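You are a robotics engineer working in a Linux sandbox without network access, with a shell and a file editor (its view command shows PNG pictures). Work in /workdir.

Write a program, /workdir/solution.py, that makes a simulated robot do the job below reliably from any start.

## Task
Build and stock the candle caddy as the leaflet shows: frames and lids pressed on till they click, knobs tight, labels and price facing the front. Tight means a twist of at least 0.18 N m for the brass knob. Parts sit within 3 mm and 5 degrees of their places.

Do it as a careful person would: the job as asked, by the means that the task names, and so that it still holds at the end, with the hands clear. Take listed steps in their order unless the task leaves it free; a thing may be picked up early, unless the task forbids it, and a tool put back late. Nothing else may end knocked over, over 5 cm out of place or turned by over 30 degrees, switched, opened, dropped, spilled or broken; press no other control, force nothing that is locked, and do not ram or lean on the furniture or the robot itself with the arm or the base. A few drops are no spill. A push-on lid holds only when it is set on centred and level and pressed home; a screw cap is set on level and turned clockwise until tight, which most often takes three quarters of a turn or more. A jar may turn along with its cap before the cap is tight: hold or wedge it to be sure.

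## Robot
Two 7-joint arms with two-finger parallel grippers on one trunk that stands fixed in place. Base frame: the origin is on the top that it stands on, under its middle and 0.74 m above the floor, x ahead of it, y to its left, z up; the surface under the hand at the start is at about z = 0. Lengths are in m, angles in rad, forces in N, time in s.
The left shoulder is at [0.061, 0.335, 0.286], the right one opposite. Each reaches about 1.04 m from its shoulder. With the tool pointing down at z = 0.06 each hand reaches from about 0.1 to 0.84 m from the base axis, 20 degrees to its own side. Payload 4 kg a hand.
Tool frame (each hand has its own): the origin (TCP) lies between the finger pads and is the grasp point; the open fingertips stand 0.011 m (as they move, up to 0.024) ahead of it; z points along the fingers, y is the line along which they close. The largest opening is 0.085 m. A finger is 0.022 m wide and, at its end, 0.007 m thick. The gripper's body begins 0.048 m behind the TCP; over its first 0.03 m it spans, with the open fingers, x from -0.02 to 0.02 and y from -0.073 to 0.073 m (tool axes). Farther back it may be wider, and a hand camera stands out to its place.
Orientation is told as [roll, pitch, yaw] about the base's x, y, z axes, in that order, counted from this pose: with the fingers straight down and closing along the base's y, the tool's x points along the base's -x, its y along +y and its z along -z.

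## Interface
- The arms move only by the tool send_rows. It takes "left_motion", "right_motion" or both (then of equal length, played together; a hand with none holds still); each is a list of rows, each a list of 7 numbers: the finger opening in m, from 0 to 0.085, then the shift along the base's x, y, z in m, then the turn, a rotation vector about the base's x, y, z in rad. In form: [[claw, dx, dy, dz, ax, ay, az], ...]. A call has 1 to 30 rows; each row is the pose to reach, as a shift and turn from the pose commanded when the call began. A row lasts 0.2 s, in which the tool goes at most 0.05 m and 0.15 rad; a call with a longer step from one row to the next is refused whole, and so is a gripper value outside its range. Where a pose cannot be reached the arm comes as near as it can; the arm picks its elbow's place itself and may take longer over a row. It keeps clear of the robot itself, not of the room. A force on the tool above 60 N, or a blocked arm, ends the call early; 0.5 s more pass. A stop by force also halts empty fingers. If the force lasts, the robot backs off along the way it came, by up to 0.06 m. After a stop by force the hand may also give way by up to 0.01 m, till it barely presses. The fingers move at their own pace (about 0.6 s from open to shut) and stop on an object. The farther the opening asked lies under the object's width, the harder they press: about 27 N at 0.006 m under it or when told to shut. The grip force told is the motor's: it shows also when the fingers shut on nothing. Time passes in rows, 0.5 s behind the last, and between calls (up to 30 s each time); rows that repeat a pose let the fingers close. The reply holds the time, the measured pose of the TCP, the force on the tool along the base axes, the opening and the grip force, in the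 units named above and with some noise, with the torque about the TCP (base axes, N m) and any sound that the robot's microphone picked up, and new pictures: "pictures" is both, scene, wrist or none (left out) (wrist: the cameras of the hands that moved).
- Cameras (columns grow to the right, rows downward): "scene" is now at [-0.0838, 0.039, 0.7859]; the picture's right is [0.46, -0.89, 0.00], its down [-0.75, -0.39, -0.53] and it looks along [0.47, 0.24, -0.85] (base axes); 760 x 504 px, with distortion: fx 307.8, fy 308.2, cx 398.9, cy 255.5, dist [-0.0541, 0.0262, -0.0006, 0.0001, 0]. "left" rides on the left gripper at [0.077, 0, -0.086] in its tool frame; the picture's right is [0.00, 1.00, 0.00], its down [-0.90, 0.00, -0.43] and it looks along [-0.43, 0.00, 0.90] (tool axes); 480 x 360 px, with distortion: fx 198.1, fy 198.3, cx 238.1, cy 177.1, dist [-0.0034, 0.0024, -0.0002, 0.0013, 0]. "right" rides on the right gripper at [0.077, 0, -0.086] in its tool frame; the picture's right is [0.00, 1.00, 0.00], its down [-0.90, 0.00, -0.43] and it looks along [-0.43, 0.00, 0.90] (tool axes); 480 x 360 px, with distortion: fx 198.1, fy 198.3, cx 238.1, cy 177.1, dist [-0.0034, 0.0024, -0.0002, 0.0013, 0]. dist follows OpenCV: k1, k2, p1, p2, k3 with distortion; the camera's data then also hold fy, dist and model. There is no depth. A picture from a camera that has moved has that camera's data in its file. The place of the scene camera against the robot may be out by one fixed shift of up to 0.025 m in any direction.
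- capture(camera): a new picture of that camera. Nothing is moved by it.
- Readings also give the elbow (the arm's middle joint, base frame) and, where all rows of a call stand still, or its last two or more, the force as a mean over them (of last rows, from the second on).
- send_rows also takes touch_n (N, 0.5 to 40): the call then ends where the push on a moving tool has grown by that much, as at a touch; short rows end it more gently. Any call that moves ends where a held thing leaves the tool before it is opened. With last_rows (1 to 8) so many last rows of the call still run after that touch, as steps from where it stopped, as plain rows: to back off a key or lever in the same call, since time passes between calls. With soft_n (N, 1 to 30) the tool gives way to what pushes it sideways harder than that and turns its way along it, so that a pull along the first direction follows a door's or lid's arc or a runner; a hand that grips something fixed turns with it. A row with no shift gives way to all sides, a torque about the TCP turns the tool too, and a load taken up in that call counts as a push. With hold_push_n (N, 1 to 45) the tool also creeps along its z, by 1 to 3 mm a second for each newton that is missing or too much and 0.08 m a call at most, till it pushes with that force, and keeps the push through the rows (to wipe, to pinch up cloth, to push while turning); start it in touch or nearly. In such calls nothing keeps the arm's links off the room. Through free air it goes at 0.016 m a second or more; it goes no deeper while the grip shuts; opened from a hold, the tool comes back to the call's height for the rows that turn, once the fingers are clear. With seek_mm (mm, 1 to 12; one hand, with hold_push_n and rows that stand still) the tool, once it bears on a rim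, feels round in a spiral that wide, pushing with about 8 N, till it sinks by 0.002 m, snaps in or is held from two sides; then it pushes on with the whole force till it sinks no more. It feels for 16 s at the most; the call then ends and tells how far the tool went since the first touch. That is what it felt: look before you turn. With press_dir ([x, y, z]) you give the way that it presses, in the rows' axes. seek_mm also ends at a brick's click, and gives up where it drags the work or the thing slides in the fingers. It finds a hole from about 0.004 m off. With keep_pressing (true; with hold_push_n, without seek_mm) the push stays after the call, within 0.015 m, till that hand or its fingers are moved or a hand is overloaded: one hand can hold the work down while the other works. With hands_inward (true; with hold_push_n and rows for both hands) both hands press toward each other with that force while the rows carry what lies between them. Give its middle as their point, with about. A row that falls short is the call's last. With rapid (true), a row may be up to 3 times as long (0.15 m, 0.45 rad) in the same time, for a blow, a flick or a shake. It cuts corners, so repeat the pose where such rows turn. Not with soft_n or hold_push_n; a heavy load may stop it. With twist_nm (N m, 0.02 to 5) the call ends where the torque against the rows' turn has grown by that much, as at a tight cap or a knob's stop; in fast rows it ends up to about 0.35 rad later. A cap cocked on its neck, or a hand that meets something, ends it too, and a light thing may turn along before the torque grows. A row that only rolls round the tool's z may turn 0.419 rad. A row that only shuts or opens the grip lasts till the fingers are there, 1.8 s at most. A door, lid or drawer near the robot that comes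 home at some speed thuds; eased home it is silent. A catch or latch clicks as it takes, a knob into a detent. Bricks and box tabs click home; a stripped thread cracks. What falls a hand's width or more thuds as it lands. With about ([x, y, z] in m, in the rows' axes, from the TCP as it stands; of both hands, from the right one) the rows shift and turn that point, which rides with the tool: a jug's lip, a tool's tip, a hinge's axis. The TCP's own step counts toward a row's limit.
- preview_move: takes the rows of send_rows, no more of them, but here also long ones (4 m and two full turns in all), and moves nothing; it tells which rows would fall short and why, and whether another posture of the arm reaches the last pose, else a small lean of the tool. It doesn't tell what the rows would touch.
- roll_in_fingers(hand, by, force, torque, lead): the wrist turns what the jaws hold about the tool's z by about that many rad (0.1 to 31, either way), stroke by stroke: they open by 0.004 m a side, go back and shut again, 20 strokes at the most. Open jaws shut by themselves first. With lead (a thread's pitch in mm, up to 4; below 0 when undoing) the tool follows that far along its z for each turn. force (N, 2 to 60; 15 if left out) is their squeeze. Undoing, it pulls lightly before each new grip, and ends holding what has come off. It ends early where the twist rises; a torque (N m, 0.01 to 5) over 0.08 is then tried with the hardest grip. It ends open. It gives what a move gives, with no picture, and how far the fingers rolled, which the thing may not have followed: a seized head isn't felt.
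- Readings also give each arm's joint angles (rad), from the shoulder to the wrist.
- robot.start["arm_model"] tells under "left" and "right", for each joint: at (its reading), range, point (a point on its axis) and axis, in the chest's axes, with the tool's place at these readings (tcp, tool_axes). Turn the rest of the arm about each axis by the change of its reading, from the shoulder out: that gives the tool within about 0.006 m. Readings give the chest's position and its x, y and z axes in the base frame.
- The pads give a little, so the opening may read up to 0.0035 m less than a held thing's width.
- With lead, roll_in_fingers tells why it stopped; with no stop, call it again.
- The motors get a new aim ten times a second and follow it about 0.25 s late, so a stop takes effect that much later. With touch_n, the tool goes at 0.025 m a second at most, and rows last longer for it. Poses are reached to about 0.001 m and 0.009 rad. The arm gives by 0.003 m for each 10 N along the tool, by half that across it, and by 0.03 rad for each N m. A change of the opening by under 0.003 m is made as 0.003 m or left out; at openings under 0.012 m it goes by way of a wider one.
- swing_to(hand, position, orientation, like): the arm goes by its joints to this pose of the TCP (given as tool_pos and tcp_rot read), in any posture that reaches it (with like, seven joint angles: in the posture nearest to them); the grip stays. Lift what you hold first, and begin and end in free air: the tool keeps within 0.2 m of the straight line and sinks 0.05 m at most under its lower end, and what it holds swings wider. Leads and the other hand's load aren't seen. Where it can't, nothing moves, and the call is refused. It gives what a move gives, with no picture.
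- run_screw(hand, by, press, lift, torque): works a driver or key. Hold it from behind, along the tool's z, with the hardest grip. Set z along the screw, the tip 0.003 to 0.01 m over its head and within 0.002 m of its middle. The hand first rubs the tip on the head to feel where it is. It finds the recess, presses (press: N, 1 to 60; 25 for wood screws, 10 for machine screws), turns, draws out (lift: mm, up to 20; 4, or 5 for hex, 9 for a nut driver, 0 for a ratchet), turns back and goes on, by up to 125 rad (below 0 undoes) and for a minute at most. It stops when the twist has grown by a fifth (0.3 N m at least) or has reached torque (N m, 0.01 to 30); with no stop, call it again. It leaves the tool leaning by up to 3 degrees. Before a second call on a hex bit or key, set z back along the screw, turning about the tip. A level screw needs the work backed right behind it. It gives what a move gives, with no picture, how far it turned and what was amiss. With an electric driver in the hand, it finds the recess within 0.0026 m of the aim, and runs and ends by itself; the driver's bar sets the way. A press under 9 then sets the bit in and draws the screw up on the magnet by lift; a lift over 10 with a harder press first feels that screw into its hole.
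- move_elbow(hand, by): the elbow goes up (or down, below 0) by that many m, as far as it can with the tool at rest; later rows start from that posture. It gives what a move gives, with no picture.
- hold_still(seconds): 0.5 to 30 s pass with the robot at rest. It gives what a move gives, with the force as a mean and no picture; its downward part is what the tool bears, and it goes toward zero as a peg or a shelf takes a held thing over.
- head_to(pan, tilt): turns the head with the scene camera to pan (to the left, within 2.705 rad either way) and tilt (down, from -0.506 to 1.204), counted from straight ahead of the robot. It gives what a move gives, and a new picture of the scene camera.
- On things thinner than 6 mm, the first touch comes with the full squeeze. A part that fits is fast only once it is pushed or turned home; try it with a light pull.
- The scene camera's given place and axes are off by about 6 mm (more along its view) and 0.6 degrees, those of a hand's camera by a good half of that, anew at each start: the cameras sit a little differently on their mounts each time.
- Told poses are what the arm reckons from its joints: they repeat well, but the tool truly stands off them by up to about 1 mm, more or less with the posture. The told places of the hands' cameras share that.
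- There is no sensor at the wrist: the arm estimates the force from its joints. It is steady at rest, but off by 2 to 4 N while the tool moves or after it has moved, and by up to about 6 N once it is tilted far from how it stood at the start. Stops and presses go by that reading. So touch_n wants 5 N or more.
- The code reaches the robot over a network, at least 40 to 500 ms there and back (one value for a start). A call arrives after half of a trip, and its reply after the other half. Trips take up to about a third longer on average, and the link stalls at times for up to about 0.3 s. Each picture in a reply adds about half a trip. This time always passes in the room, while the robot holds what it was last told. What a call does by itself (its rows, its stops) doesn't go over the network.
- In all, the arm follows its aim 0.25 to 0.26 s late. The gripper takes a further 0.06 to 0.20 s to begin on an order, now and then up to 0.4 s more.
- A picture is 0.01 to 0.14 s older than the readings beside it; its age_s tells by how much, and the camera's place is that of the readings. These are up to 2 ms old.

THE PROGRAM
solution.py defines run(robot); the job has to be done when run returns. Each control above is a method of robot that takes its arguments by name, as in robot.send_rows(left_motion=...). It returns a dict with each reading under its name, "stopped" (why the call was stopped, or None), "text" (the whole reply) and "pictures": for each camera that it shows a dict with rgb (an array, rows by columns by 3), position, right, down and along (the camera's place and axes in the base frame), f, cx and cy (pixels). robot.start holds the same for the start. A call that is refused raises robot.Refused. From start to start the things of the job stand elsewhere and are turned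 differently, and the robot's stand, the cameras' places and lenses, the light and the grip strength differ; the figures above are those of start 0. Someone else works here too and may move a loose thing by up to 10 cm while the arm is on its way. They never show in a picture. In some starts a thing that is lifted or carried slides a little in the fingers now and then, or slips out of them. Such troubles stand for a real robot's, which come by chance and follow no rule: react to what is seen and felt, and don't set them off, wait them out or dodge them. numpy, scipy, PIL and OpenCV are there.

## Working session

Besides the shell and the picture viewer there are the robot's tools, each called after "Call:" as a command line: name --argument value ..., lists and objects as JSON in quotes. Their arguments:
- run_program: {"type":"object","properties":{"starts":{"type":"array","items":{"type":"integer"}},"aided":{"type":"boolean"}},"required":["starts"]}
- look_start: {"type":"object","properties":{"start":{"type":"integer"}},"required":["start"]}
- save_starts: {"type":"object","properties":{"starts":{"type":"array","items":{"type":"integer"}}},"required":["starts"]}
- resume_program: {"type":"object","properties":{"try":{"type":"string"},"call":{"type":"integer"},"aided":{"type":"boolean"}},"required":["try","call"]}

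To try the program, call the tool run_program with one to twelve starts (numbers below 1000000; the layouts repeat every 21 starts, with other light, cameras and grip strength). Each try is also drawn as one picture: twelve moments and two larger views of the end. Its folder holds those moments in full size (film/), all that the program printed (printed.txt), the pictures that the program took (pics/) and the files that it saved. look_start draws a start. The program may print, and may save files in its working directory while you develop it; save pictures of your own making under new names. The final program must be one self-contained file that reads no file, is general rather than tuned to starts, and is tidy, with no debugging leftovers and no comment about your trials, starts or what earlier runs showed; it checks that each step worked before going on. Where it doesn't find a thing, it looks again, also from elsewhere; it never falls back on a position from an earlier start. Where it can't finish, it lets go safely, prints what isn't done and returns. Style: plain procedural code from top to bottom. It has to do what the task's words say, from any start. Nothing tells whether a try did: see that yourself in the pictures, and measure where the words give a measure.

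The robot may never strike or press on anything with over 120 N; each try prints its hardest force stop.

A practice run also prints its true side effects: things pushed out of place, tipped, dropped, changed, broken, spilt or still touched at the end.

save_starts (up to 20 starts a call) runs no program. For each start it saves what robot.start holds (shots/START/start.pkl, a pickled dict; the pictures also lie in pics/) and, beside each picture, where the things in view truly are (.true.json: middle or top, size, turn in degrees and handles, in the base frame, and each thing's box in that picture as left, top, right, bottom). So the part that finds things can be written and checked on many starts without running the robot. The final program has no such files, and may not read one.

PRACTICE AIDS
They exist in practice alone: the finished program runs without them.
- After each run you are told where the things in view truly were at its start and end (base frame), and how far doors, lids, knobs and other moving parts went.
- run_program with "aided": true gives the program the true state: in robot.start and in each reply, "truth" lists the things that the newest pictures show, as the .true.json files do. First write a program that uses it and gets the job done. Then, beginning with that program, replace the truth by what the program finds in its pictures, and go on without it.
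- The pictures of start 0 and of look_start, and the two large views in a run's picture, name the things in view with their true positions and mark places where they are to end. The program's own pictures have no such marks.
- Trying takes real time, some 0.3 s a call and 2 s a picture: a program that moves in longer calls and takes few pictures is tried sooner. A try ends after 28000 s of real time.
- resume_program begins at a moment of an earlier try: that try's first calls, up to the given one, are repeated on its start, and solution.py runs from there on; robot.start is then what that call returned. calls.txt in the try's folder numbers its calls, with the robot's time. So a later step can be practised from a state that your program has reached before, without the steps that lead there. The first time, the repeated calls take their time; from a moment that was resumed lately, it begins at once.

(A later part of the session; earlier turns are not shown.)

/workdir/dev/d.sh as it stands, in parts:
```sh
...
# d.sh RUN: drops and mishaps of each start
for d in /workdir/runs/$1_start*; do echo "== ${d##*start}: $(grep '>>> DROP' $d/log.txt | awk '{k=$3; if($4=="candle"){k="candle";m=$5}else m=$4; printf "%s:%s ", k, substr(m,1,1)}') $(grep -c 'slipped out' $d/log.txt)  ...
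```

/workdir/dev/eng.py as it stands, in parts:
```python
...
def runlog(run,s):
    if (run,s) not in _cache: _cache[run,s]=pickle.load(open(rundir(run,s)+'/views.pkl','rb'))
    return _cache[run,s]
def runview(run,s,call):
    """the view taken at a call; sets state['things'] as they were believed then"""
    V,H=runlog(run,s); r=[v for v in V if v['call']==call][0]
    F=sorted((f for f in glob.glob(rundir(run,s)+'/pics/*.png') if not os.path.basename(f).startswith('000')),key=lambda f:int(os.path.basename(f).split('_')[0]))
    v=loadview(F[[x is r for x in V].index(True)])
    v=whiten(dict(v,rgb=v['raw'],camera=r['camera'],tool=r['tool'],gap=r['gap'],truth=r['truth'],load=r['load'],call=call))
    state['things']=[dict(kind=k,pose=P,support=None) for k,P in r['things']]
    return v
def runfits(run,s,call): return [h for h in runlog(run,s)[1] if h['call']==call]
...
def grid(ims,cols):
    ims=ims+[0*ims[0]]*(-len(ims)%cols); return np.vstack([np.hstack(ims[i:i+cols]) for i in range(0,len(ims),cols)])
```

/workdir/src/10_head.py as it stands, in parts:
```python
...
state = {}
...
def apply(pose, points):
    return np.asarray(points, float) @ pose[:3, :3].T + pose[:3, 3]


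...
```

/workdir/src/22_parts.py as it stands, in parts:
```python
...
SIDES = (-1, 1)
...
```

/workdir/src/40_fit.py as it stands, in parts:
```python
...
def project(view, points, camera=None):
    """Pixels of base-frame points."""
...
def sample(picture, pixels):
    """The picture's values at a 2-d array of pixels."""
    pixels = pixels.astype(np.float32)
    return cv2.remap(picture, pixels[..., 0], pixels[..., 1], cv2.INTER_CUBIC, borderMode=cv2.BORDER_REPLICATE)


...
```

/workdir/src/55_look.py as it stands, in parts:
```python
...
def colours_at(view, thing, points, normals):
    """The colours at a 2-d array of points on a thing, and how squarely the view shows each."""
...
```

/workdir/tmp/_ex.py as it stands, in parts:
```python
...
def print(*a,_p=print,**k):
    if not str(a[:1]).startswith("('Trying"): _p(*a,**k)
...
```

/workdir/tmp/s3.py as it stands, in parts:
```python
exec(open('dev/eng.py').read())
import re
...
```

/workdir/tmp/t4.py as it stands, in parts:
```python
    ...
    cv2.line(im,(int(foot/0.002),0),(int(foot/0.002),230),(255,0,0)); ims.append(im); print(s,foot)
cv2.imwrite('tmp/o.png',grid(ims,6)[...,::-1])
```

```bash
cd /workdir; cat src/40_fit.py src/45_pose.py
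```

```text
# ---------------------------------------------------------------- fitting shapes to pictures

CORNERS = np.array([(x, y, z) for x in (-1, 1) for y in (-1, 1) for z in (-1, 1)], float)
SWELL = -0.1                           # pixels by which dark things seem larger


def project(view, points, camera=None):
    """Pixels of base-frame points."""
    q = apply(inverse(view["camera"] if camera is None else camera), points)
    depth = np.maximum(q[..., 2], 1e-3)
    x, y = np.clip(q[..., 0] / depth, -2, 2), np.clip(q[..., 1] / depth, -2, 2)
    k1, k2, p1, p2, k3 = view["dist"]
    r2 = x * x + y * y
    gain = 1 + r2 * (k1 + r2 * (k2 + r2 * k3))
    lens = view["lens"]
    return np.stack([lens[0, 0] * (x * gain + 2 * p1 * x * y + p2 * (r2 + 2 * x * x)) + lens[0, 2],
                     lens[1, 1] * (y * gain + p1 * (r2 + 2 * y * y) + 2 * p2 * x * y) + lens[1, 2]], -1)


def rays_of(view, pixels):
    flat = cv2.undistortPoints(pixels.reshape(-1, 1, 2).astype(float), view["lens"], view["dist"])[:, 0]
    return unit(np.column_stack([flat, np.ones(len(flat))]) @ view["camera"][:3, :3].T)


def in_picture(view, pixels, margin):
    rows, columns = view["rgb"].shape[:2]
    return np.all((pixels > margin) & (pixels < np.array([columns, rows]) - 1 - margin), -1)


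def sample(picture, pixels):
    """The picture's values at a 2-d array of pixels."""
    pixels = pixels.astype(np.float32)
    return cv2.remap(picture, pixels[..., 0], pixels[..., 1], cv2.INTER_CUBIC, borderMode=cv2.BORDER_REPLICATE)


def round_span(origin, rays, radius):
    a = rays[:, 0] ** 2 + rays[:, 1] ** 2
    b = rays[:, :2] @ origin[:2]
    square = b * b - a * (origin[:2] @ origin[:2] - radius ** 2)
    root = np.sqrt(np.where(square > 0, square, np.nan))
    return (-b - root) / a, (-b + root) / a


def cast(view, scene, pixels):
    """Paint and distance of the first solid behind each pixel. A scene is a list of (solids, pose)."""
    flat = pixels.reshape(-1, 2)
    rays, eye = rays_of(view, flat), view["camera"][:3, 3]
    paint, depth = np.zeros(len(flat), int), np.full(len(flat), np.inf)
    for solids, pose in scene:
        poses = pose @ np.array([solid["pose"] for solid in solids])
        halves = np.array([solid["half"] for solid in solids])
        outlines = project(view, np.einsum("sij,skj->ski", poses[:, :3, :3], halves[:, None] * CORNERS)
                           + poses[:, None, :3, 3])
        for solid, place, low, high in zip(solids, poses, outlines.min(1) - 4, outlines.max(1) + 4):
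            some = np.flatnonzero((flat[:, 0] > low[0]) & (flat[:, 0] < high[0])
                                  & (flat[:, 1] > low[1]) & (flat[:, 1] < high[1]))
            if len(some) == 0:
                continue
            origin, local = (eye - place[:3, 3]) @ place[:3, :3], rays[some] @ place[:3, :3] + 1e-12
            a, b = (-solid["half"] - origin) / local, (solid["half"] - origin) / local
            enter, leave = np.minimum(a, b).max(1), np.maximum(a, b).min(1)
            if solid["round"]:
                a, b = round_span(origin, local, solid["half"][0])
                enter, leave = np.maximum(enter, a), np.minimum(leave, b)
            if "arc" in solid:
                in_front = -(origin[1] + a * local[:, 1]) > solid["half"][0] * np.cos(solid["arc"])
                enter = np.where((enter == a) & in_front, enter, np.inf)
            if solid["bore"]:
                a, b = round_span(origin, local, solid["bore"])
                enter = np.where((enter > a) & (enter < b), b, enter)
            hit = (enter < leave) & (enter > 0) & (enter < depth[some])
            paint[some[hit]], depth[some[hit]] = solid["paint"], enter[hit]
    return paint.reshape(pixels.shape[:-1]), depth.reshape(pixels.shape[:-1])


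def edges_of(solid, eye, focal):
    """Points on a solid's edges (in shares of its half sizes), their directions, and a wire's half width."""
    half, points, directions = solid["half"], [], []
    pixel = np.linalg.norm(eye) / focal
    spacing = 2.5 * pixel

    def line(through, axis):
        count = int(max(1, 2 * half[axis] / spacing))
        along = np.tile(np.array(through, float), (count, 1))
        along[:, axis] = (np.arange(count) + 0.5) * 2 / count - 1
        points.append(along)
        directions.append(np.tile(np.eye(3)[axis], (count, 1)))

    if "arc" in solid:
        angles = np.linspace(-0.9, 0.9, int(2 * solid["arc"] * half[0] / spacing) + 2) * solid["arc"]
        x, y = np.sin(angles), -np.cos(angles)
        for side in SIDES:
            points.append(np.column_stack([x, y, np.full(len(x), side)]))
            directions.append(np.column_stack([-y, x, np.zeros(len(x))]))
            line((side * np.sin(solid["arc"]), -np.cos(solid["arc"]), 0), 2)
    elif solid["round"]:
        for radius in (r for r in (half[0], solid["bore"]) if r > 2 * pixel):
            angles = np.linspace(0, 2 * PI, int(max(10, 2 * PI * radius / spacing)), endpoint=False)
            x, y = np.cos(angles), np.sin(angles)
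            for end in (-1, 1):
                points.append(np.column_stack([x * radius / half[0], y * radius / half[0], np.full(len(x), end)]))
                directions.append(np.column_stack([-y, x, np.zeros(len(x))]))
        for side in (-1, 1):
            angle = np.arctan2(eye[1], eye[0]) + side * np.arccos(min(1, half[0] / np.hypot(*eye[:2])))
            line((np.cos(angle), np.sin(angle), 0), 2)
    else:
        for axis in range(3):
            for corner in CORNERS[CORNERS[:, axis] > 0]:
                line(corner, axis)
    steps = sum(map(len, points))
    if solid["round"] and half[0] < min(2.5 * pixel, half[2]):
        line((0, 0, 0), 2)
    points = np.vstack(points)
    return points, np.vstack(directions), np.where(np.arange(len(points)) < steps, 0.0, half[0])


def expected_edges(view, solids, pose, others):
    """The places where a part should show a clear step of colour, or a thin wire, in a view."""
    eye, focal = view["camera"][:3, 3], view["lens"][0, 0]
    parts = []
    for index, solid in enumerate(solids):
        shares, directions, wire = edges_of(solid, apply(inverse(pose @ solid["pose"]), eye), focal)
        parts.append((apply(solid["pose"], shares * solid["half"]), directions @ solid["pose"][:3, :3].T, wire,
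                      shares, np.full(len(wire), index)))
    points, directions, wire, shares, owner = (np.concatenate(column) for column in zip(*parts))
    world = apply(pose, points)
    pixels = project(view, world)
    along = project(view, apply(pose, points + 1e-4 * directions)) - pixels
    away = np.linalg.norm(world - eye, axis=1)
    scene = [(solids, pose)] + others
    keep = np.flatnonzero(in_picture(view, pixels, 5) & (np.linalg.norm(along, axis=1) * away > 2e-5 * focal))
    if len(keep):
        keep = keep[cast(view, scene, pixels[keep])[1] > away[keep] - 0.0005 - 4 * wire[keep]]
    if len(keep) == 0:
        return None
    normal = unit(along[keep])[:, ::-1] * (1, -1)
    width = np.linalg.norm(project(view, world[keep] + wire[keep, None] * unit(
        np.cross(directions[keep] @ pose[:3, :3].T, world[keep] - eye))) - pixels[keep], axis=1)
    steps = np.array([-3.0, -2.0, -1.0, -0.1, 0.1, 1.0, 2.0, 3.0])
    offsets = steps + np.sign(steps) * 1.15 * width[:, None]
    paint = cast(view, scene, pixels[keep, None] + offsets[..., None] * normal[:, None])[0]
    own = np.array([solid["paint"] for solid in solids])[owner[keep]]
    before, after = paint[:, 0], np.where(width > 0, own, paint[:, -1])
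    contrast = COLOURS[after] - COLOURS[before]
    clean = (paint[:, :4] == paint[:, :1]).all(1) & (paint[:, 4:] == paint[:, -1:]).all(1)
    clean &= np.where(width > 0, paint[:, 0] == paint[:, -1], True) & (paint != PAINT_INDEX["unknown"]).all(1)
    light = np.minimum(COLOURS[before].sum(1), COLOURS[after].sum(1)) > 1.3
    contrast -= light[:, None] * contrast.mean(1, keepdims=True)       # shade is as dark as these: go by hue
    clean &= np.linalg.norm(contrast, axis=1) > np.where(light, 0.15, 0.3)
    if not clean.any():
        return None
    keep = keep[clean]
    return {"points": points[keep], "pixels": pixels[keep], "normal": normal[clean], "width": width[clean],
            "contrast": contrast[clean], "shares": shares[keep], "owner": owner[keep]}


def find_edges(view, edges, reach):
    """Searches across each expected edge; adds where the picture has it and whether it was there."""
    offsets = np.arange(-reach - 4, reach + 4.1, 0.5)
    normal = edges["normal"]
    across = edges["pixels"][:, None] + offsets[None, :, None] * normal[:, None]
    along = (normal[:, ::-1] * (1, -1))[:, None]
    colours = sum(sample(view["rgb"], across + side * along) for side in (-0.8, 0, 0.8)) / 3
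    profile = np.einsum("nkc,nc->nk", colours, edges["contrast"]) / (edges["contrast"] ** 2).sum(1)[:, None]
    step = 7 * gaussian_filter1d(profile, 1.6, axis=1, order=1, mode="nearest")
    ridge = -22 * gaussian_filter1d(profile, 2.6, axis=1, order=2, mode="nearest")
    response = np.where(edges["width"][:, None] > 0, ridge, step)
    peaks = (response >= np.roll(response, 1, 1)) & (response > np.roll(response, -1, 1)) & (np.abs(offsets) <= reach)
    merit = np.where(peaks, np.minimum(response, 0.7) * (1 - 0.5 * (offsets / reach) ** 2), 0)
    best, rows = np.clip(merit.argmax(1), 1, len(offsets) - 2), np.arange(len(normal))
    left, middle, right = (response[rows, best + k] for k in (-1, 0, 1))
    found = (merit.max(1) > 0) & (middle > 0.18)
    offset = offsets[best] + 0.25 * (left - right) / np.minimum(left - 2 * middle + right, -1e-6)
    offset = np.where(found, offset, 0)
    return dict(edges, found=found, target=edges["pixels"] + offset[:, None] * normal,
                swell=np.where(edges["width"] > 0, 0, np.sign(edges["contrast"].sum(1).round(3))))


def misses(view, edges, pose, swell, camera=None):
    """Pixels by which the found edges lie off the part's; dark things seem larger by swell."""
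    pixels = project(view, apply(pose, edges["points"]), camera)
    return ((edges["target"] - pixels) * edges["normal"]).sum(1) - swell * edges["swell"]



FIXED = 1e-5                           # the spread of what is known


def nudge(change):
    return frame(change[:3], turn(*change[3:]))


def solve(residuals, change, spread, scale, worth=60):
    """Robust least squares for a small change, whose parts are expected within their spread.

    Neighbouring edges err alike, so all residuals together count as worth independent ones."""
    for _ in range(4):
        misfit = residuals(change)
        slopes = np.column_stack([(residuals(change + step) - misfit) / 1e-5 for step in 1e-5 * np.eye(len(change))])
        weights = min(1, worth / len(misfit)) / (scale ** 2 + misfit ** 2) / (1 + (misfit / (3 * scale)) ** 2)
        change = change - np.linalg.solve((slopes.T * weights) @ slopes + np.diag(spread ** -2.0),
                                          (slopes.T * weights) @ misfit + change / spread ** 2)
    return change


def fast_in(thing, other):
    return thing["support"] is other and thing.get("fast", False)


def surroundings(view, thing):
    """What may hide a thing in a view, or lie behind it."""
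    near = [other for other in state["things"] if other is not thing and not fast_in(other, thing) and (
        in_picture(view, project(view, apply(other["pose"], SURFACES[other["kind"]][::20])), -20).any())]
    return [(hand_solids(view["gap"]), view["tool"])] + [(SHAPES[other["kind"]], other["pose"]) for other in near]


def solids_of(thing):
    """A thing's shape as far as it is known, with its label and with the parts that are fast in it."""
    solids, colour = SHAPES[thing["kind"]], thing["kind"].split()[0]
    if family(thing["kind"]) == "candle" and is_tipped(thing["pose"]):
        solids = solids[:2] + [disc(0, 0, (0, 0.0476), 0.0235, colour)]
    elif family(thing["kind"]) == "candle" and thing.get("front"):
        solids = solids + label(colour)
    elif thing["kind"] == "lid" and is_tipped(thing["pose"]):
        solids = solids[:2] + [dict(solids[2], paint=PAINT_INDEX["label"])]
    return solids + [dict(solid, pose=inverse(thing["pose"]) @ other["pose"] @ solid["pose"])
                     for other in state["things"] if fast_in(other, thing) for solid in SHAPES[other["kind"]]]


def fit(views, thing, spread, pivot, change):
    """Moves a thing's pose onto the edges in views, by about spread along and round the pivot's axes.

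    Begins at a guessed change. Returns the pose, the share of the expected edges that are there, and their number."""
    rest, solids = inverse(pivot) @ thing["pose"], solids_of(thing)
    spread, scenes = np.array(spread), [surroundings(view, thing) for view in views]
    if is_round(thing["kind"]) and abs(thing["pose"][2, 2]) > 0.95:
        spread[5] = FIXED
    for reach in (5, 3, 2):
        expected = [expected_edges(view, solids, pivot @ nudge(change) @ rest, scene) for view, scene in zip(views, scenes)]
        edges = [(view, find_edges(view, some, reach)) for view, some in zip(views, expected) if some]
        found = np.concatenate([np.zeros(0, bool)] + [some["found"] for _, some in edges])
        if found.sum() < 8:
            return thing["pose"], 0.0, 0

        def misfits(c):
            return np.concatenate([misses(view, some, pivot @ nudge(c) @ rest, SWELL) for view, some in edges])[found]

        change = solve(misfits, change, spread, reach / 6)
    count = (np.abs(misfits(change)) < 0.8).sum()
    return pivot @ nudge(change) @ rest, count / len(found), count


def take_view(hand):
    """A picture from a hand's camera at rest, with the table's colour as white."""
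    call("hold_still", seconds=0.5)
    picture = call("capture", camera=hand)["pictures"][hand]
    u, _, v = np.linalg.svd(np.column_stack([picture[axis] for axis in ("right", "down", "along")]))
    told = frame(picture["position"], u @ v)
    view = {"rgb": np.array(picture["rgb"], np.float32), "told": told, "camera": told @ state["mount"][hand],
            "tool": tool(hand), "gap": float(reading(hand, "finger_gap")), "dist": np.array(picture["dist"], float),
            "lens": np.array([[picture["f"], 0, picture["cx"]], [0, picture["fy"], picture["cy"]], [0, 0, 1]], float)}
    return whiten(view)


def whiten(view):
    rows, columns = view["rgb"].shape[:2]
    pixels = np.stack(np.meshgrid(np.arange(0, columns, 6), np.arange(0, rows, 6)), -1).reshape(-1, 2)
    rays, eye = rays_of(view, pixels), view["camera"][:3, 3]
    x, y, _ = (eye - rays * eye[2] / np.minimum(rays[:, 2:], -1e-3)).T
    table = (x > 0.05) & (x < 0.6) & (y > -0.3) & (y < 0.78)
    colours = view["rgb"][pixels[:, 1], pixels[:, 0]][table | (table.mean() < 0.15)]
    brightness = colours.sum(1)
    return dict(view, rgb=view["rgb"] / np.median(colours[brightness >= np.percentile(brightness, 78)], axis=0))
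```

```bash
cd /workdir; cat dev/log.py; ls runs | awk -F_ '{print $1}' | uniq -c | tail -20; ls runs/040_start91
```

```text
# ---- development logging
import time as _time, pickle as _pickle, traceback as _tb, os as _os, sys as _sys
np.set_printoptions(precision=4,suppress=True,linewidth=200)
_log=open('log.txt','w'); _G=globals(); _S={'calls':0,'truth':[],'last':{},'t0':_time.time(),'depth':0}
_NAMES={'caddy base':'base','upper tier':'tier','wooden handle bar':'bar','small brown candle':'brown candle','small green candle':'green candle','chalk price sign':'sign','end frame':'frame','brass knob':'knob','small candle lid':'lid'}
def _L(*a): print(*a,file=_log,flush=True)
def _pp(P): return f"{(1000*P[:3,3]).round(1)} {np.degrees(Rotation.from_matrix(P[:3,:3]).as_euler('xyz')).round(1)}"
def _wrapf(name):
    def deco(f):
        inner=_G[name]; _G[name]=lambda *a,**k: f(inner,*a,**k)
    return deco
_minit=Mishap.__init__
def _mi(self,*a):
    _minit(self,*a); _L('!!! MISHAP',a,'call',_S['calls'],' < '.join(f.name for f in _tb.extract_stack()[::-1] if f.name[0] not in '_<')[:120])
Mishap.__init__=_mi
@_wrapf('call')
def _call(inner,control,**k):
    _S['calls']+=1; r=inner(control,**k)
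    if 'truth' in r and r.get('pictures'): _S['truth']=r['truth']['things'] if isinstance(r['truth'],dict) else r['truth']
    if control=='roll_in_fingers' and 'fingers rolled' not in r:
        _L('!!! KEYS',list(r)); r['fingers rolled']=float(r['text'].split('fingers rolled:')[1].split()[0])
    if control in('capture','hold_still') and not r.get('heard'): return r
    h=k.get('hand') or ('right' if 'right_motion' in k else 'left'); rows=k.get(h+'_motion',[]); s=state['readings']
    opts={a:b for a,b in k.items() if a not in(h+'_motion','hand','position','orientation','like','press_dir')}
    _L(f"  #{_S['calls']} t{s['t']:.0f} {h[0]} {control if control!='send_rows' else len(rows)} {opts or ''} p{(1000*tool(h)[:3,3]).round(1)} F{np.round(s[h+'_wrist_force'],0)} gap{1000*s[h+'_finger_gap']:.1f} sw{1000*(np.array(s[h+'_elbow'])-SHOULDER[h])@unit(np.cross(apply(tool(h),(0,0,-0.31))-SHOULDER[h],(0,0,1))):.0f} q7 {s[h+'_joint angles'][6]:.2f} J{s[h+'_joint angles'][0]:.1f},{s[h+'_joint angles'][2]:.1f}",
       *( ['STOP',r['stopped'].split('): ')[-1][:45]] if r.get('stopped') else []),*(['HEARD',r['heard']] if r.get('heard') else []))
    odd=[l for l in r['text'].split('\n') if l.split(':')[0] not in _S['known'] and 'mean force' not in l and 'joints allow' not in l and 'stopped' not in l and l.strip()]
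    if odd: _L('     TEXT',str(odd)[:400])
    return r
def _true(thing,pose):
    c=apply(pose,{'base':(0,-0.007,0)}.get(thing['kind'],(0,0,0)))
    T=[t for t in _S['truth'] if _NAMES.get(t['name'])==thing['kind']]
    if not T: return ''
    t=min(T,key=lambda t:np.hypot(t['centre'][0]-c[0],t['centre'][1]-c[1])+abs(t['foot_top_z'][0]-c[2]))
    dy=np.degrees(wrap(yaw_of(pose)-np.radians(t['yaw'])))
    if thing['kind'] in('frame','tier','bar'): dy=(dy+90)%180-90
    if thing['kind'] in('lid','knob'): dy=0
    return f"ERR {1000*(c[0]-t['centre'][0]):.1f} {1000*(c[1]-t['centre'][1]):.1f} {1000*(c[2]-t['foot_top_z'][0]):.1f} yaw {dy:.1f} tilt {t['tilt']}"
@_wrapf('take_view')
def _tv(inner,hand):
    v=inner(hand); v['call']=_S['calls']; v['hand']=hand
    _S.setdefault('views',[]).append(dict(call=v['call'],hand=hand,tool=v['tool'],gap=v['gap'],camera=v['camera'],truth=_S['truth'],things=[(t['kind'],t['pose']) for t in state['things']],load=state['load'] and [t is state['load']['thing'] for t in state['things']].index(True)))
    return v
@_wrapf('fit')
def _fit(inner,*a,**k):
    r=inner(*a,**k); _S.setdefault('fits',[]).append(r); return r
@_wrapf('home_in')
def _hi(inner,view,thing,spread,pivot=None):
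    _S['fits']=[]; P=inner(view,thing,spread,pivot); F=_S['fits']; Q=thing['pose']; b=max(F,key=lambda r:r[1]*min(r[2],30)-100*distance(r[0],Q))
    A=(Q if pivot is None else pivot)[:3,:3].T
    _S.setdefault('hi',[]).append(dict(call=view.get('call'),index=[t is thing for t in state['things']].index(True),start=Q,spread=spread,pivot=pivot,result=P,things=[(t['kind'],t['pose']) for t in state['things']],full=_pickle.loads(_pickle.dumps(state['things']))))
    _L(f"    fit@{view.get('call')} {thing['kind']} {'HELD ' if spread[2]==0.005 else ''}{'NONE ' if P is None else ''}q{b[1]:.2f} n{b[2]} x{len(F)} moved {(1000*A@(b[0][:3,3]-Q[:3,3])).round(1)} {(1000*A@turn_between(Q,b[0])).round(0)} at {(1000*b[0][:3,3]).round(1)}",_true(thing,b[0]))
    return P
for _n in('read_label','read_price'):
    @_wrapf(_n)
    def _rl(inner,views,thing):
        Q=thing['pose']; r=inner(views,thing); _L(f"    front@{views[-1].get('call')} {r} turned {np.degrees(turn_between(Q,thing['pose'])[2]):.1f} off camera {np.degrees(wrap(heading_of(views[-1]['tool'])-yaw_of(thing['pose'])+PI/2)):.0f}",_true(thing,thing['pose'])); return r
@_wrapf('plan')
def _plan(inner,thing,goal):
    t=_time.time(); r=inner(thing,goal)
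    _L(f"    plan {thing['kind']} {thing['pose'][:2,3].round(3)}",r and f"{r['hand']} e{r['effort']:.2f} head {np.degrees(heading_of(inverse(thing['pose'])@r['grasp'])):.0f} lean {np.arccos(min(1,-r['grip'][2,2])):.1f}",f'{_time.time()-t:.1f}s'); return r
@_wrapf('calibrate')
def _cal(inner,hand,base):
    inner(hand,base); _L('  mount',hand,_pp(state['mount'][hand]),'base',_pp(base['pose']),_true(base,base['pose']))
@_wrapf('survey')
def _sv(inner):
    inner()
    for t in state['things']: _L('   ',t['kind'],_pp(t['pose']))
@_wrapf('persist')
def _per(inner,action,*a):
    if action is _G['install']:
        _L(f"== install {a[0]['kind']} call {_S['calls']} t{state['readings']['t']:.0f} real {_time.time()-_S['t0']:.0f} cpu {_time.process_time():.0f}")
    def act(*b):
        try: return action(*b)
        except Mishap: raise
        except Exception: _L('!!! CRASH',_tb.format_exc()[-1500:]); raise
    return inner(act,*a)
@_wrapf('recover')
def _rec(inner):
    try: return inner()
    except Mishap: raise
    except Exception: _L('!!! CRASH',_tb.format_exc()[-1500:]); raise
@_wrapf('examine')
def _ex(inner,hand,thing,guesses):
    _S['fits']=[]; _L(' - examine',thing['kind'],len(guesses),_pp(guesses[0])); t=_time.time(); ok=inner(hand,thing,guesses); P=thing['pose'] if ok else None
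    _S.setdefault('hi',[]).append(dict(call=_S['calls'],index=[t is thing for t in state['things']].index(True),guesses=guesses,result=P,full=_pickle.loads(_pickle.dumps(state['things']))))
    best={}
    for r in _S['fits']:
        k=(round(lean_of(r[0])/PI*2),round(r[0][2,1]) if thing['kind']=='sign' else 0)
        if k not in best or r[1]**2*r[2]**.5>best[k][1]**2*best[k][2]**.5: best[k]=r
    _L(f"    examined@{_S['calls']}",' | '.join(f"{k} q{r[1]:.2f} n{r[2]}" for k,r in best.items()),'->',None if P is None else _pp(P),f'{_time.time()-t:.0f}s')
    if P is not None:
        m=middle_of(thing['kind'],P); T=[t for t in _S['truth'] if _NAMES.get(t['name'])==thing['kind']]
        if T: t=min(T,key=lambda t:np.linalg.norm(m[:3,3]-t['centre'])); _L('    TRUE middle err',(1000*(m[:3,3]-t['centre'])).round(1),'tilt',t['tilt'],'yaw',t['yaw'])
    return ok
@_wrapf('look_ahead')
def _la(inner,thing,support,seat):
    _S['fits']=[]; Q=support['pose']; inner(thing,support,seat)
    if thing['kind']=='knob' and _S['fits']: r=_S['fits'][-1]; _L(f"    stud@{_S['calls']} q{r[1]:.2f} n{r[2]} moved {(1000*(r[0]-Q)[:3,3]).round(1)}",_true(support,r[0]))
for _n in('make_way','stand_up','true_up','fetch','set_down','let_go','search','stopover','put_back','press_lid','screw_on','inspect','look_ahead','find_front','withdraw'):
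    def _mk(n):
        @_wrapf(n)
        def _w(inner,*a):
            _L(' -',n); return inner(*a)
    _mk(_n)
@_wrapf('easiest')
def _ea(inner,kind,goal,used):
    used=list(used); _os.makedirs('states',exist_ok=True)
    _pickle.dump(({k:v for k,v in state.items() if k not in('robot','readings')},used),open(f"states/{_S['calls']}.pkl",'wb'))
    return inner(kind,goal,used)
@_wrapf('run')
def _run(inner,robot):
    _S['known']=set(robot.start)|{'taken','heard'}
    try: (_G.get('_experiment') or inner)(robot)
    except Exception as e: print('CRASH',repr(e)[:100]); _L('!!! CRASH',_tb.format_exc()[-2000:])
    finally:
        _pickle.dump((_S.get('views'),_S.get('hi')),open('views.pkl','wb'))
        _L(f"END calls {_S['calls']} t{state['readings']['t']:.0f} real {_time.time()-_S['t0']:.0f} cpu {_time.process_time():.0f}")
      1 020
      1 021
      1 022
      1 023
      1 024
      6 025
      1 026
     12 027
      1 028
      1 029
      1 030
     12 031
      1 032
      1 033
      1 034
     12 035
      8 036
     12 038
     12 039
     12 040
calls.txt
film
film.png
log.txt
pics
printed.txt
solution.py
states
views.pkl
```

```bash
cd /workdir; cat > tmp/sg.py <<'EOF'
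exec(open('dev/eng.py').read())
import re
ims=[]
for d in sorted(glob.glob('runs/03[1-9]_*')+glob.glob('runs/040_*')):
    run,s=d.split('/')[1].split('_start'); s=int(s)
    if not os.path.exists(d+'/views.pkl') or not os.path.exists(d+'/log.txt'): continue
    L=open(d+'/log.txt').read().split('\n')
    for i,l in enumerate(L):
        m=re.match(r'\s+front@(\d+) (\w+) turned (\S+) off camera (\S+)(.*)',l)
        if m and 'sign' in L[i-1]:
            call=int(m.group(1))
            try:
                v=runview(run,s,call); h=runfits(run,s,call)[-1]
            except Exception as e: print(run,s,call,'ERR',e); continue
            if h.get('result') is None: continue
            state['things']=pickle.loads(pickle.dumps(h.get('full') or state['things']))
            if 'full' not in h: continue
            sign=state['things'][h['index']]; sign['pose']=h['result']
            x, z = np.meshgrid(np.linspace(-0.025, 0.025, 15), np.linspace(0.016, 0.03, 6))
            for side in SIDES:
                normals = np.dstack([0 * x, side + 0 * x, 0 * x])
                colours, weights = colours_at(v, sign, np.dstack([x, 0.002 * side + 0 * x, z]), normals)
                if (weights > 0.1).mean() > 0.5:
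                    c=np.median(colours[weights > 0.1], axis=0)
                    print(run,s,call,side,c.round(2),'r/b %.2f'%(c[0]/c[2]),'w %.2f'%weights.mean(),m.group(2),m.group(3),m.group(4),m.group(5))
                    X,Z=np.meshgrid(np.linspace(-0.036,0.036,144)*-side,np.linspace(0.042,-0.002,88))
                    im=sample(v['rgb'],project(v,apply(sign['pose'],np.dstack([X,0.002*side+0*X,Z]))))
                    im=(255*np.clip(im*0.9,0,1)**0.7).astype(np.uint8)[:,:,::-1].copy()
                    cv2.putText(im,f'{int(run)}:{s}',(2,84),0,0.4,(0,0,255))
                    ims.append(im)
cv2.imwrite('tmp/o.png',grid(ims,10))
EOF
python3 tmp/sg.py
```

```text
031 22 548 -1 [0.21 0.19 0.17] r/b 1.22 w 0.34 True 0.0 1  ERR -0.5 -0.6 -0.0 yaw -0.1 tilt 0
031 23 666 -1 [0.45 0.34 0.23] r/b 2.00 w 0.27 True 180.0 -153  ERR -0.8 -0.3 -0.0 yaw 0.4 tilt 0
031 28 532 -1 [0.19 0.17 0.15] r/b 1.26 w 0.34 True 0.0 9  ERR 0.1 -0.3 -0.0 yaw -0.8 tilt 0
031 31 541 -1 [0.21 0.19 0.16] r/b 1.29 w 0.33 True 0.0 8  ERR -0.8 -0.1 -0.0 yaw 0.3 tilt 0
031 32 537 -1 [0.18 0.16 0.13] r/b 1.33 w 0.33 True 0.0 5  ERR -0.4 0.5 0.0 yaw 0.1 tilt 0
031 33 515 -1 [0.27 0.26 0.23] r/b 1.18 w 0.30 True 0.0 -21  ERR 0.0 -1.0 -0.0 yaw -0.4 tilt 0
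031 34 528 -1 [0.2  0.18 0.16] r/b 1.25 w 0.33 True 0.0 -5  ERR 0.1 0.9 -0.0 yaw 0.4 tilt 0
031 37 605 -1 [0.49 0.38 0.25] r/b 2.00 w 0.33 True 180.0 175  ERR -0.3 1.1 -0.0 yaw 0.7 tilt 0
031 38 534 -1 [0.26 0.23 0.19] r/b 1.33 w 0.33 True 0.0 1  ERR 0.8 -0.3 -0.0 yaw 0.0 tilt 0
035 40 562 -1 [0.21 0.19 0.16] r/b 1.29 w 0.35 True 0.0 -3  ERR 1.4 -0.1 -0.0 yaw 0.2 tilt 0
035 42 629 -1 [0.31 0.3  0.28] r/b 1.13 w 0.34 True 0.0 1  ERR 0.4 -0.2 -0.0 yaw 0.6 tilt 0
035 44 588 -1 [0.45 0.34 0.21] r/b 2.13 w 0.29 True 180.0 -153  ERR -0.4 0.3 0.0 yaw 0.2 tilt 0
035 45 562 -1 [0.47 0.35 0.23] r/b 2.06 w 0.33 True 180.0 167  ERR 0.2 1.2 -0.0 yaw -0.4 tilt 0
035 46 783 -1 [0.52 0.39 0.26] r/b 1.99 w 0.32 True 180.0 174  ERR 0.7 0.7 0.0 yaw -0.6 tilt 0
035 51 562 -1 [0.19 0.18 0.15] r/b 1.25 w 0.33 True 0.0 -8  ERR -0.6 0.6 -0.0 yaw 0.2 tilt 0
035 52 638 -1 [0.21 0.19 0.16] r/b 1.30 w 0.34 True 0.0 8  ERR -0.8 0.6 -0.0 yaw 0.3 tilt 0
035 56 539 -1 [0.26 0.24 0.22] r/b 1.17 w 0.32 True 0.0 1  ERR -0.6 0.3 -0.0 yaw -0.6 tilt 0
035 57 541 -1 [0.26 0.24 0.22] r/b 1.20 w 0.32 True 0.0 2  ERR 1.5 0.9 -0.0 yaw 0.1 tilt 0
036 42 559 -1 [0.3  0.29 0.26] r/b 1.15 w 0.34 True 0.0 1  ERR 1.0 -0.1 -0.0 yaw 0.6 tilt 0
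036 43 580 -1 [0.52 0.39 0.25] r/b 2.08 w 0.34 True 180.0 -179  ERR -0.1 0.1 -0.0 yaw -0.2 tilt 0
036 45 563 -1 [0.45 0.34 0.22] r/b 2.08 w 0.33 True 180.0 167  ERR -0.3 1.1 -0.0 yaw -0.3 tilt 0
036 46 627 -1 [0.51 0.39 0.25] r/b 2.00 w 0.32 True 180.0 174  ERR 0.8 0.7 0.0 yaw -0.4 tilt 0
036 47 579 -1 [0.23 0.2  0.18] r/b 1.25 w 0.33 True 0.0 4  ERR 0.4 1.3 -0.0 yaw -0.6 tilt 0
036 48 700 -1 [0.52 0.4  0.26] r/b 2.01 w 0.34 True 180.0 -180  ERR -0.5 0.7 -0.0 yaw -0.7 tilt 0
036 56 551 -1 [0.28 0.26 0.24] r/b 1.16 w 0.31 True 0.0 1  ERR -0.5 -0.0 -0.0 yaw -0.6 tilt 0
036 58 609 -1 [0.49 0.38 0.24] r/b 2.01 w 0.34 True 180.0 175  ERR 0.0 1.0 -0.0 yaw 0.4 tilt 0
038 63 962 -1 [0.3  0.29 0.26] r/b 1.13 w 0.33 True 0.0 1  ERR 0.5 0.1 -0.0 yaw 0.7 tilt 0
038 63 1000 -1 [0.31 0.31 0.3 ] r/b 1.03 w 0.34 True 0.0 8  ERR -0.6 -0.3 0.0 yaw -0.7 tilt 0
038 64 309 -1 [0.24 0.22 0.19] r/b 1.28 w 0.31 True 0.0 1  ERR -0.3 -0.5 -0.0 yaw 0.1 tilt 0
038 65 1466 -1 [0.42 0.32 0.2 ] r/b 2.06 w 0.28 True 180.0 -153  ERR -0.0 -0.2 0.0 yaw 0.1 tilt 0
038 66 294 -1 [0.41 0.31 0.2 ] r/b 2.07 w 0.29 True 180.0 166  ERR -0.8 1.7 -0.0 yaw -0.3 tilt 0
038 66 333 -1 [0.3  0.29 0.27] r/b 1.12 w 0.32 True 0.0 10  ERR -0.1 1.6 -0.0 yaw 0.4 tilt 0
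038 67 871 -1 [0.5  0.41 0.3 ] r/b 1.69 w 0.33 True 180.0 173  ERR -7.2 3.6 -0.0 yaw 0.5 tilt 0
038 67 911 -1 [0.26 0.24 0.22] r/b 1.23 w 0.33 True 0.0 -7  ERR 0.1 -0.2 0.0 yaw 0.3 tilt 0
038 68 274 -1 [0.23 0.2  0.17] r/b 1.35 w 0.32 True 0.0 4  ERR 0.3 0.7 -0.0 yaw -0.5 tilt 0
038 68 367 -1 [0.26 0.25 0.24] r/b 1.11 w 0.32 True 0.0 -10  ERR 0.8 1.0 -0.0 yaw 0.1 tilt 0
038 70 1418 -1 [0.18 0.16 0.13] r/b 1.37 w 0.33 True 180.0 -171  ERR -0.3 0.1 -0.0 yaw 179.3 tilt 0
038 70 1455 -1 [0.51 0.39 0.24] r/b 2.11 w 0.33 True 180.0 -171  ERR -0.7 0.4 -0.0 yaw 0.3 tilt 0
038 71 879 -1 [0.22 0.19 0.17] r/b 1.31 w 0.33 True 0.0 12  ERR 0.6 0.6 -0.0 yaw -0.4 tilt 0
038 72 244 -1 [0.28 0.27 0.25] r/b 1.12 w 0.33 True 0.0 -7  ERR -0.2 0.8 -0.0 yaw 0.1 tilt 0
038 73 881 -1 [0.18 0.16 0.13] r/b 1.41 w 0.32 True 180.0 -172  ERR 0.0 -0.3 -0.0 yaw -179.6 tilt 0
038 75 339 -1 [0.31 0.29 0.27] r/b 1.17 w 0.31 True 0.0 -21  ERR 0.7 0.2 -0.0 yaw -0.3 tilt 0
038 75 488 -1 [0.31 0.29 0.27] r/b 1.16 w 0.31 True 0.0 -21  ERR -0.1 0.5 -0.0 yaw -0.4 tilt 0
039 69 835 -1 [0.26 0.24 0.22] r/b 1.19 w 0.33 True 0.0 0  ERR -0.0 -0.1 -0.0 yaw -0.6 tilt 0
039 69 964 -1 [0.49 0.39 0.26] r/b 1.85 w 0.33 True 180.0 179  ERR -0.1 -0.1 -0.0 yaw -0.6 tilt 0
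039 76 713 -1 [0.24 0.23 0.2 ] r/b 1.22 w 0.32 True 0.0 -5  ERR 0.9 0.0 -0.0 yaw 0.1 tilt 0
039 77 769 -1 [0.51 0.4  0.27] r/b 1.92 w 0.33 True 180.0 180  ERR 0.2 0.5 -0.0 yaw -0.0 tilt 0
039 77 811 -1 [0.24 0.22 0.2 ] r/b 1.17 w 0.34 True 0.0 0  ERR 0.6 0.7 -0.0 yaw -0.2 tilt 0
039 78 841 -1 [0.23 0.21 0.18] r/b 1.26 w 0.31 True 0.0 2  ERR 0.2 -0.9 -0.0 yaw -0.2 tilt 0
039 78 878 -1 [0.24 0.22 0.19] r/b 1.23 w 0.32 True 0.0 1  ERR 0.3 -0.8 -0.0 yaw 0.0 tilt 0
039 79 749 -1 [0.51 0.39 0.25] r/b 2.04 w 0.34 True 180.0 175  ERR -0.2 0.8 -0.0 yaw 0.5 tilt 0
039 79 790 -1 [0.26 0.24 0.21] r/b 1.21 w 0.33 True 0.0 -5  ERR 0.3 0.6 -0.0 yaw 0.6 tilt 0
039 80 683 -1 [0.2  0.19 0.16] r/b 1.20 w 0.34 True 0.0 1  ERR 0.6 -0.2 0.0 yaw 0.1 tilt 0
039 80 719 -1 [0.2  0.18 0.16] r/b 1.23 w 0.34 True 0.0 1  ERR 0.8 -0.5 -0.0 yaw 0.1 tilt 0
039 81 929 -1 [0.5  0.39 0.25] r/b 1.99 w 0.33 True 180.0 180  ERR -0.2 -0.6 -0.0 yaw 0.2 tilt 0
039 81 985 -1 [0.28 0.26 0.23] r/b 1.23 w 0.33 True 0.0 9  ERR -1.5 -0.3 -0.0 yaw 0.2 tilt 0
039 82 1201 -1 [0.47 0.36 0.24] r/b 2.00 w 0.33 True 180.0 177  ERR 1.1 -0.5 0.0 yaw -0.1 tilt 0
039 84 804 -1 [0.3  0.28 0.26] r/b 1.15 w 0.34 True 0.0 1  ERR 0.2 -0.2 -0.0 yaw 0.5 tilt 0
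039 84 842 -1 [0.25 0.23 0.21] r/b 1.21 w 0.35 True 0.0 1  ERR 0.1 -0.6 -0.0 yaw 0.3 tilt 0
039 85 905 -1 [0.19 0.17 0.14] r/b 1.33 w 0.34 True 0.0 1  ERR -0.5 -1.0 -0.0 yaw -0.2 tilt 0
039 85 969 -1 [0.21 0.2  0.18] r/b 1.19 w 0.33 True 0.0 -0  ERR -0.4 -0.8 -0.0 yaw -0.1 tilt 0
039 86 651 -1 [0.45 0.34 0.22] r/b 2.08 w 0.26 True 180.0 -153  ERR 0.3 0.0 0.0 yaw 0.1 tilt 0
039 87 624 -1 [0.44 0.33 0.2 ] r/b 2.14 w 0.33 True 180.0 167  ERR -0.4 -0.5 0.0 yaw -0.4 tilt 0
039 87 663 -1 [0.26 0.25 0.22] r/b 1.22 w 0.34 True 0.0 10  ERR -0.1 -0.2 -0.0 yaw 0.2 tilt 0
040 88 999 -1 [0.52 0.4  0.26] r/b 2.03 w 0.33 True 180.0 174  ERR -0.5 0.0 0.0 yaw -0.3 tilt 0
040 89 764 -1 [0.23 0.21 0.19] r/b 1.21 w 0.34 True 0.0 3  ERR -0.9 0.6 0.0 yaw -0.1 tilt 0
040 90 920 -1 [0.22 0.2  0.17] r/b 1.32 w 0.35 True 0.0 0  ERR -0.5 -0.9 -0.0 yaw -0.4 tilt 0
040 91 707 -1 [0.21 0.18 0.14] r/b 1.48 w 0.32 True 180.0 -175  ERR 0.7 -0.4 -0.0 yaw -179.4 tilt 3
040 92 1534 -1 [0.28 0.26 0.24] r/b 1.17 w 0.34 True 0.0 -11  ERR 0.2 -0.5 -0.0 yaw -0.2 tilt 0
040 93 812 -1 [0.45 0.33 0.21] r/b 2.10 w 0.32 True 180.0 -165  ERR -1.1 -0.3 0.0 yaw 0.1 tilt 0
040 94 1344 -1 [0.19 0.17 0.13] r/b 1.44 w 0.33 True 180.0 -172  ERR -0.7 -1.3 -0.0 yaw -179.5 tilt 0
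040 95 2055 -1 [0.22 0.2  0.17] r/b 1.24 w 0.35 True 0.0 5  ERR 1.1 -0.5 -0.0 yaw -0.1 tilt 0
040 96 691 -1 [0.22 0.2  0.18] r/b 1.19 w 0.28 True 0.0 -20  ERR -0.4 0.1 -0.0 yaw -0.5 tilt 0
040 97 739 -1 [0.27 0.25 0.23] r/b 1.14 w 0.34 True 0.0 -5  ERR 1.6 0.3 -0.0 yaw 0.2 tilt 0
040 98 711 -1 [0.54 0.42 0.27] r/b 2.05 w 0.35 True 180.0 -180  ERR 0.8 -0.6 0.0 yaw -0.5 tilt 0
040 99 722 -1 [0.24 0.22 0.19] r/b 1.30 w 0.32 True 0.0 -10  ERR 0.9 1.3 -0.0 yaw 0.4 tilt 0
```

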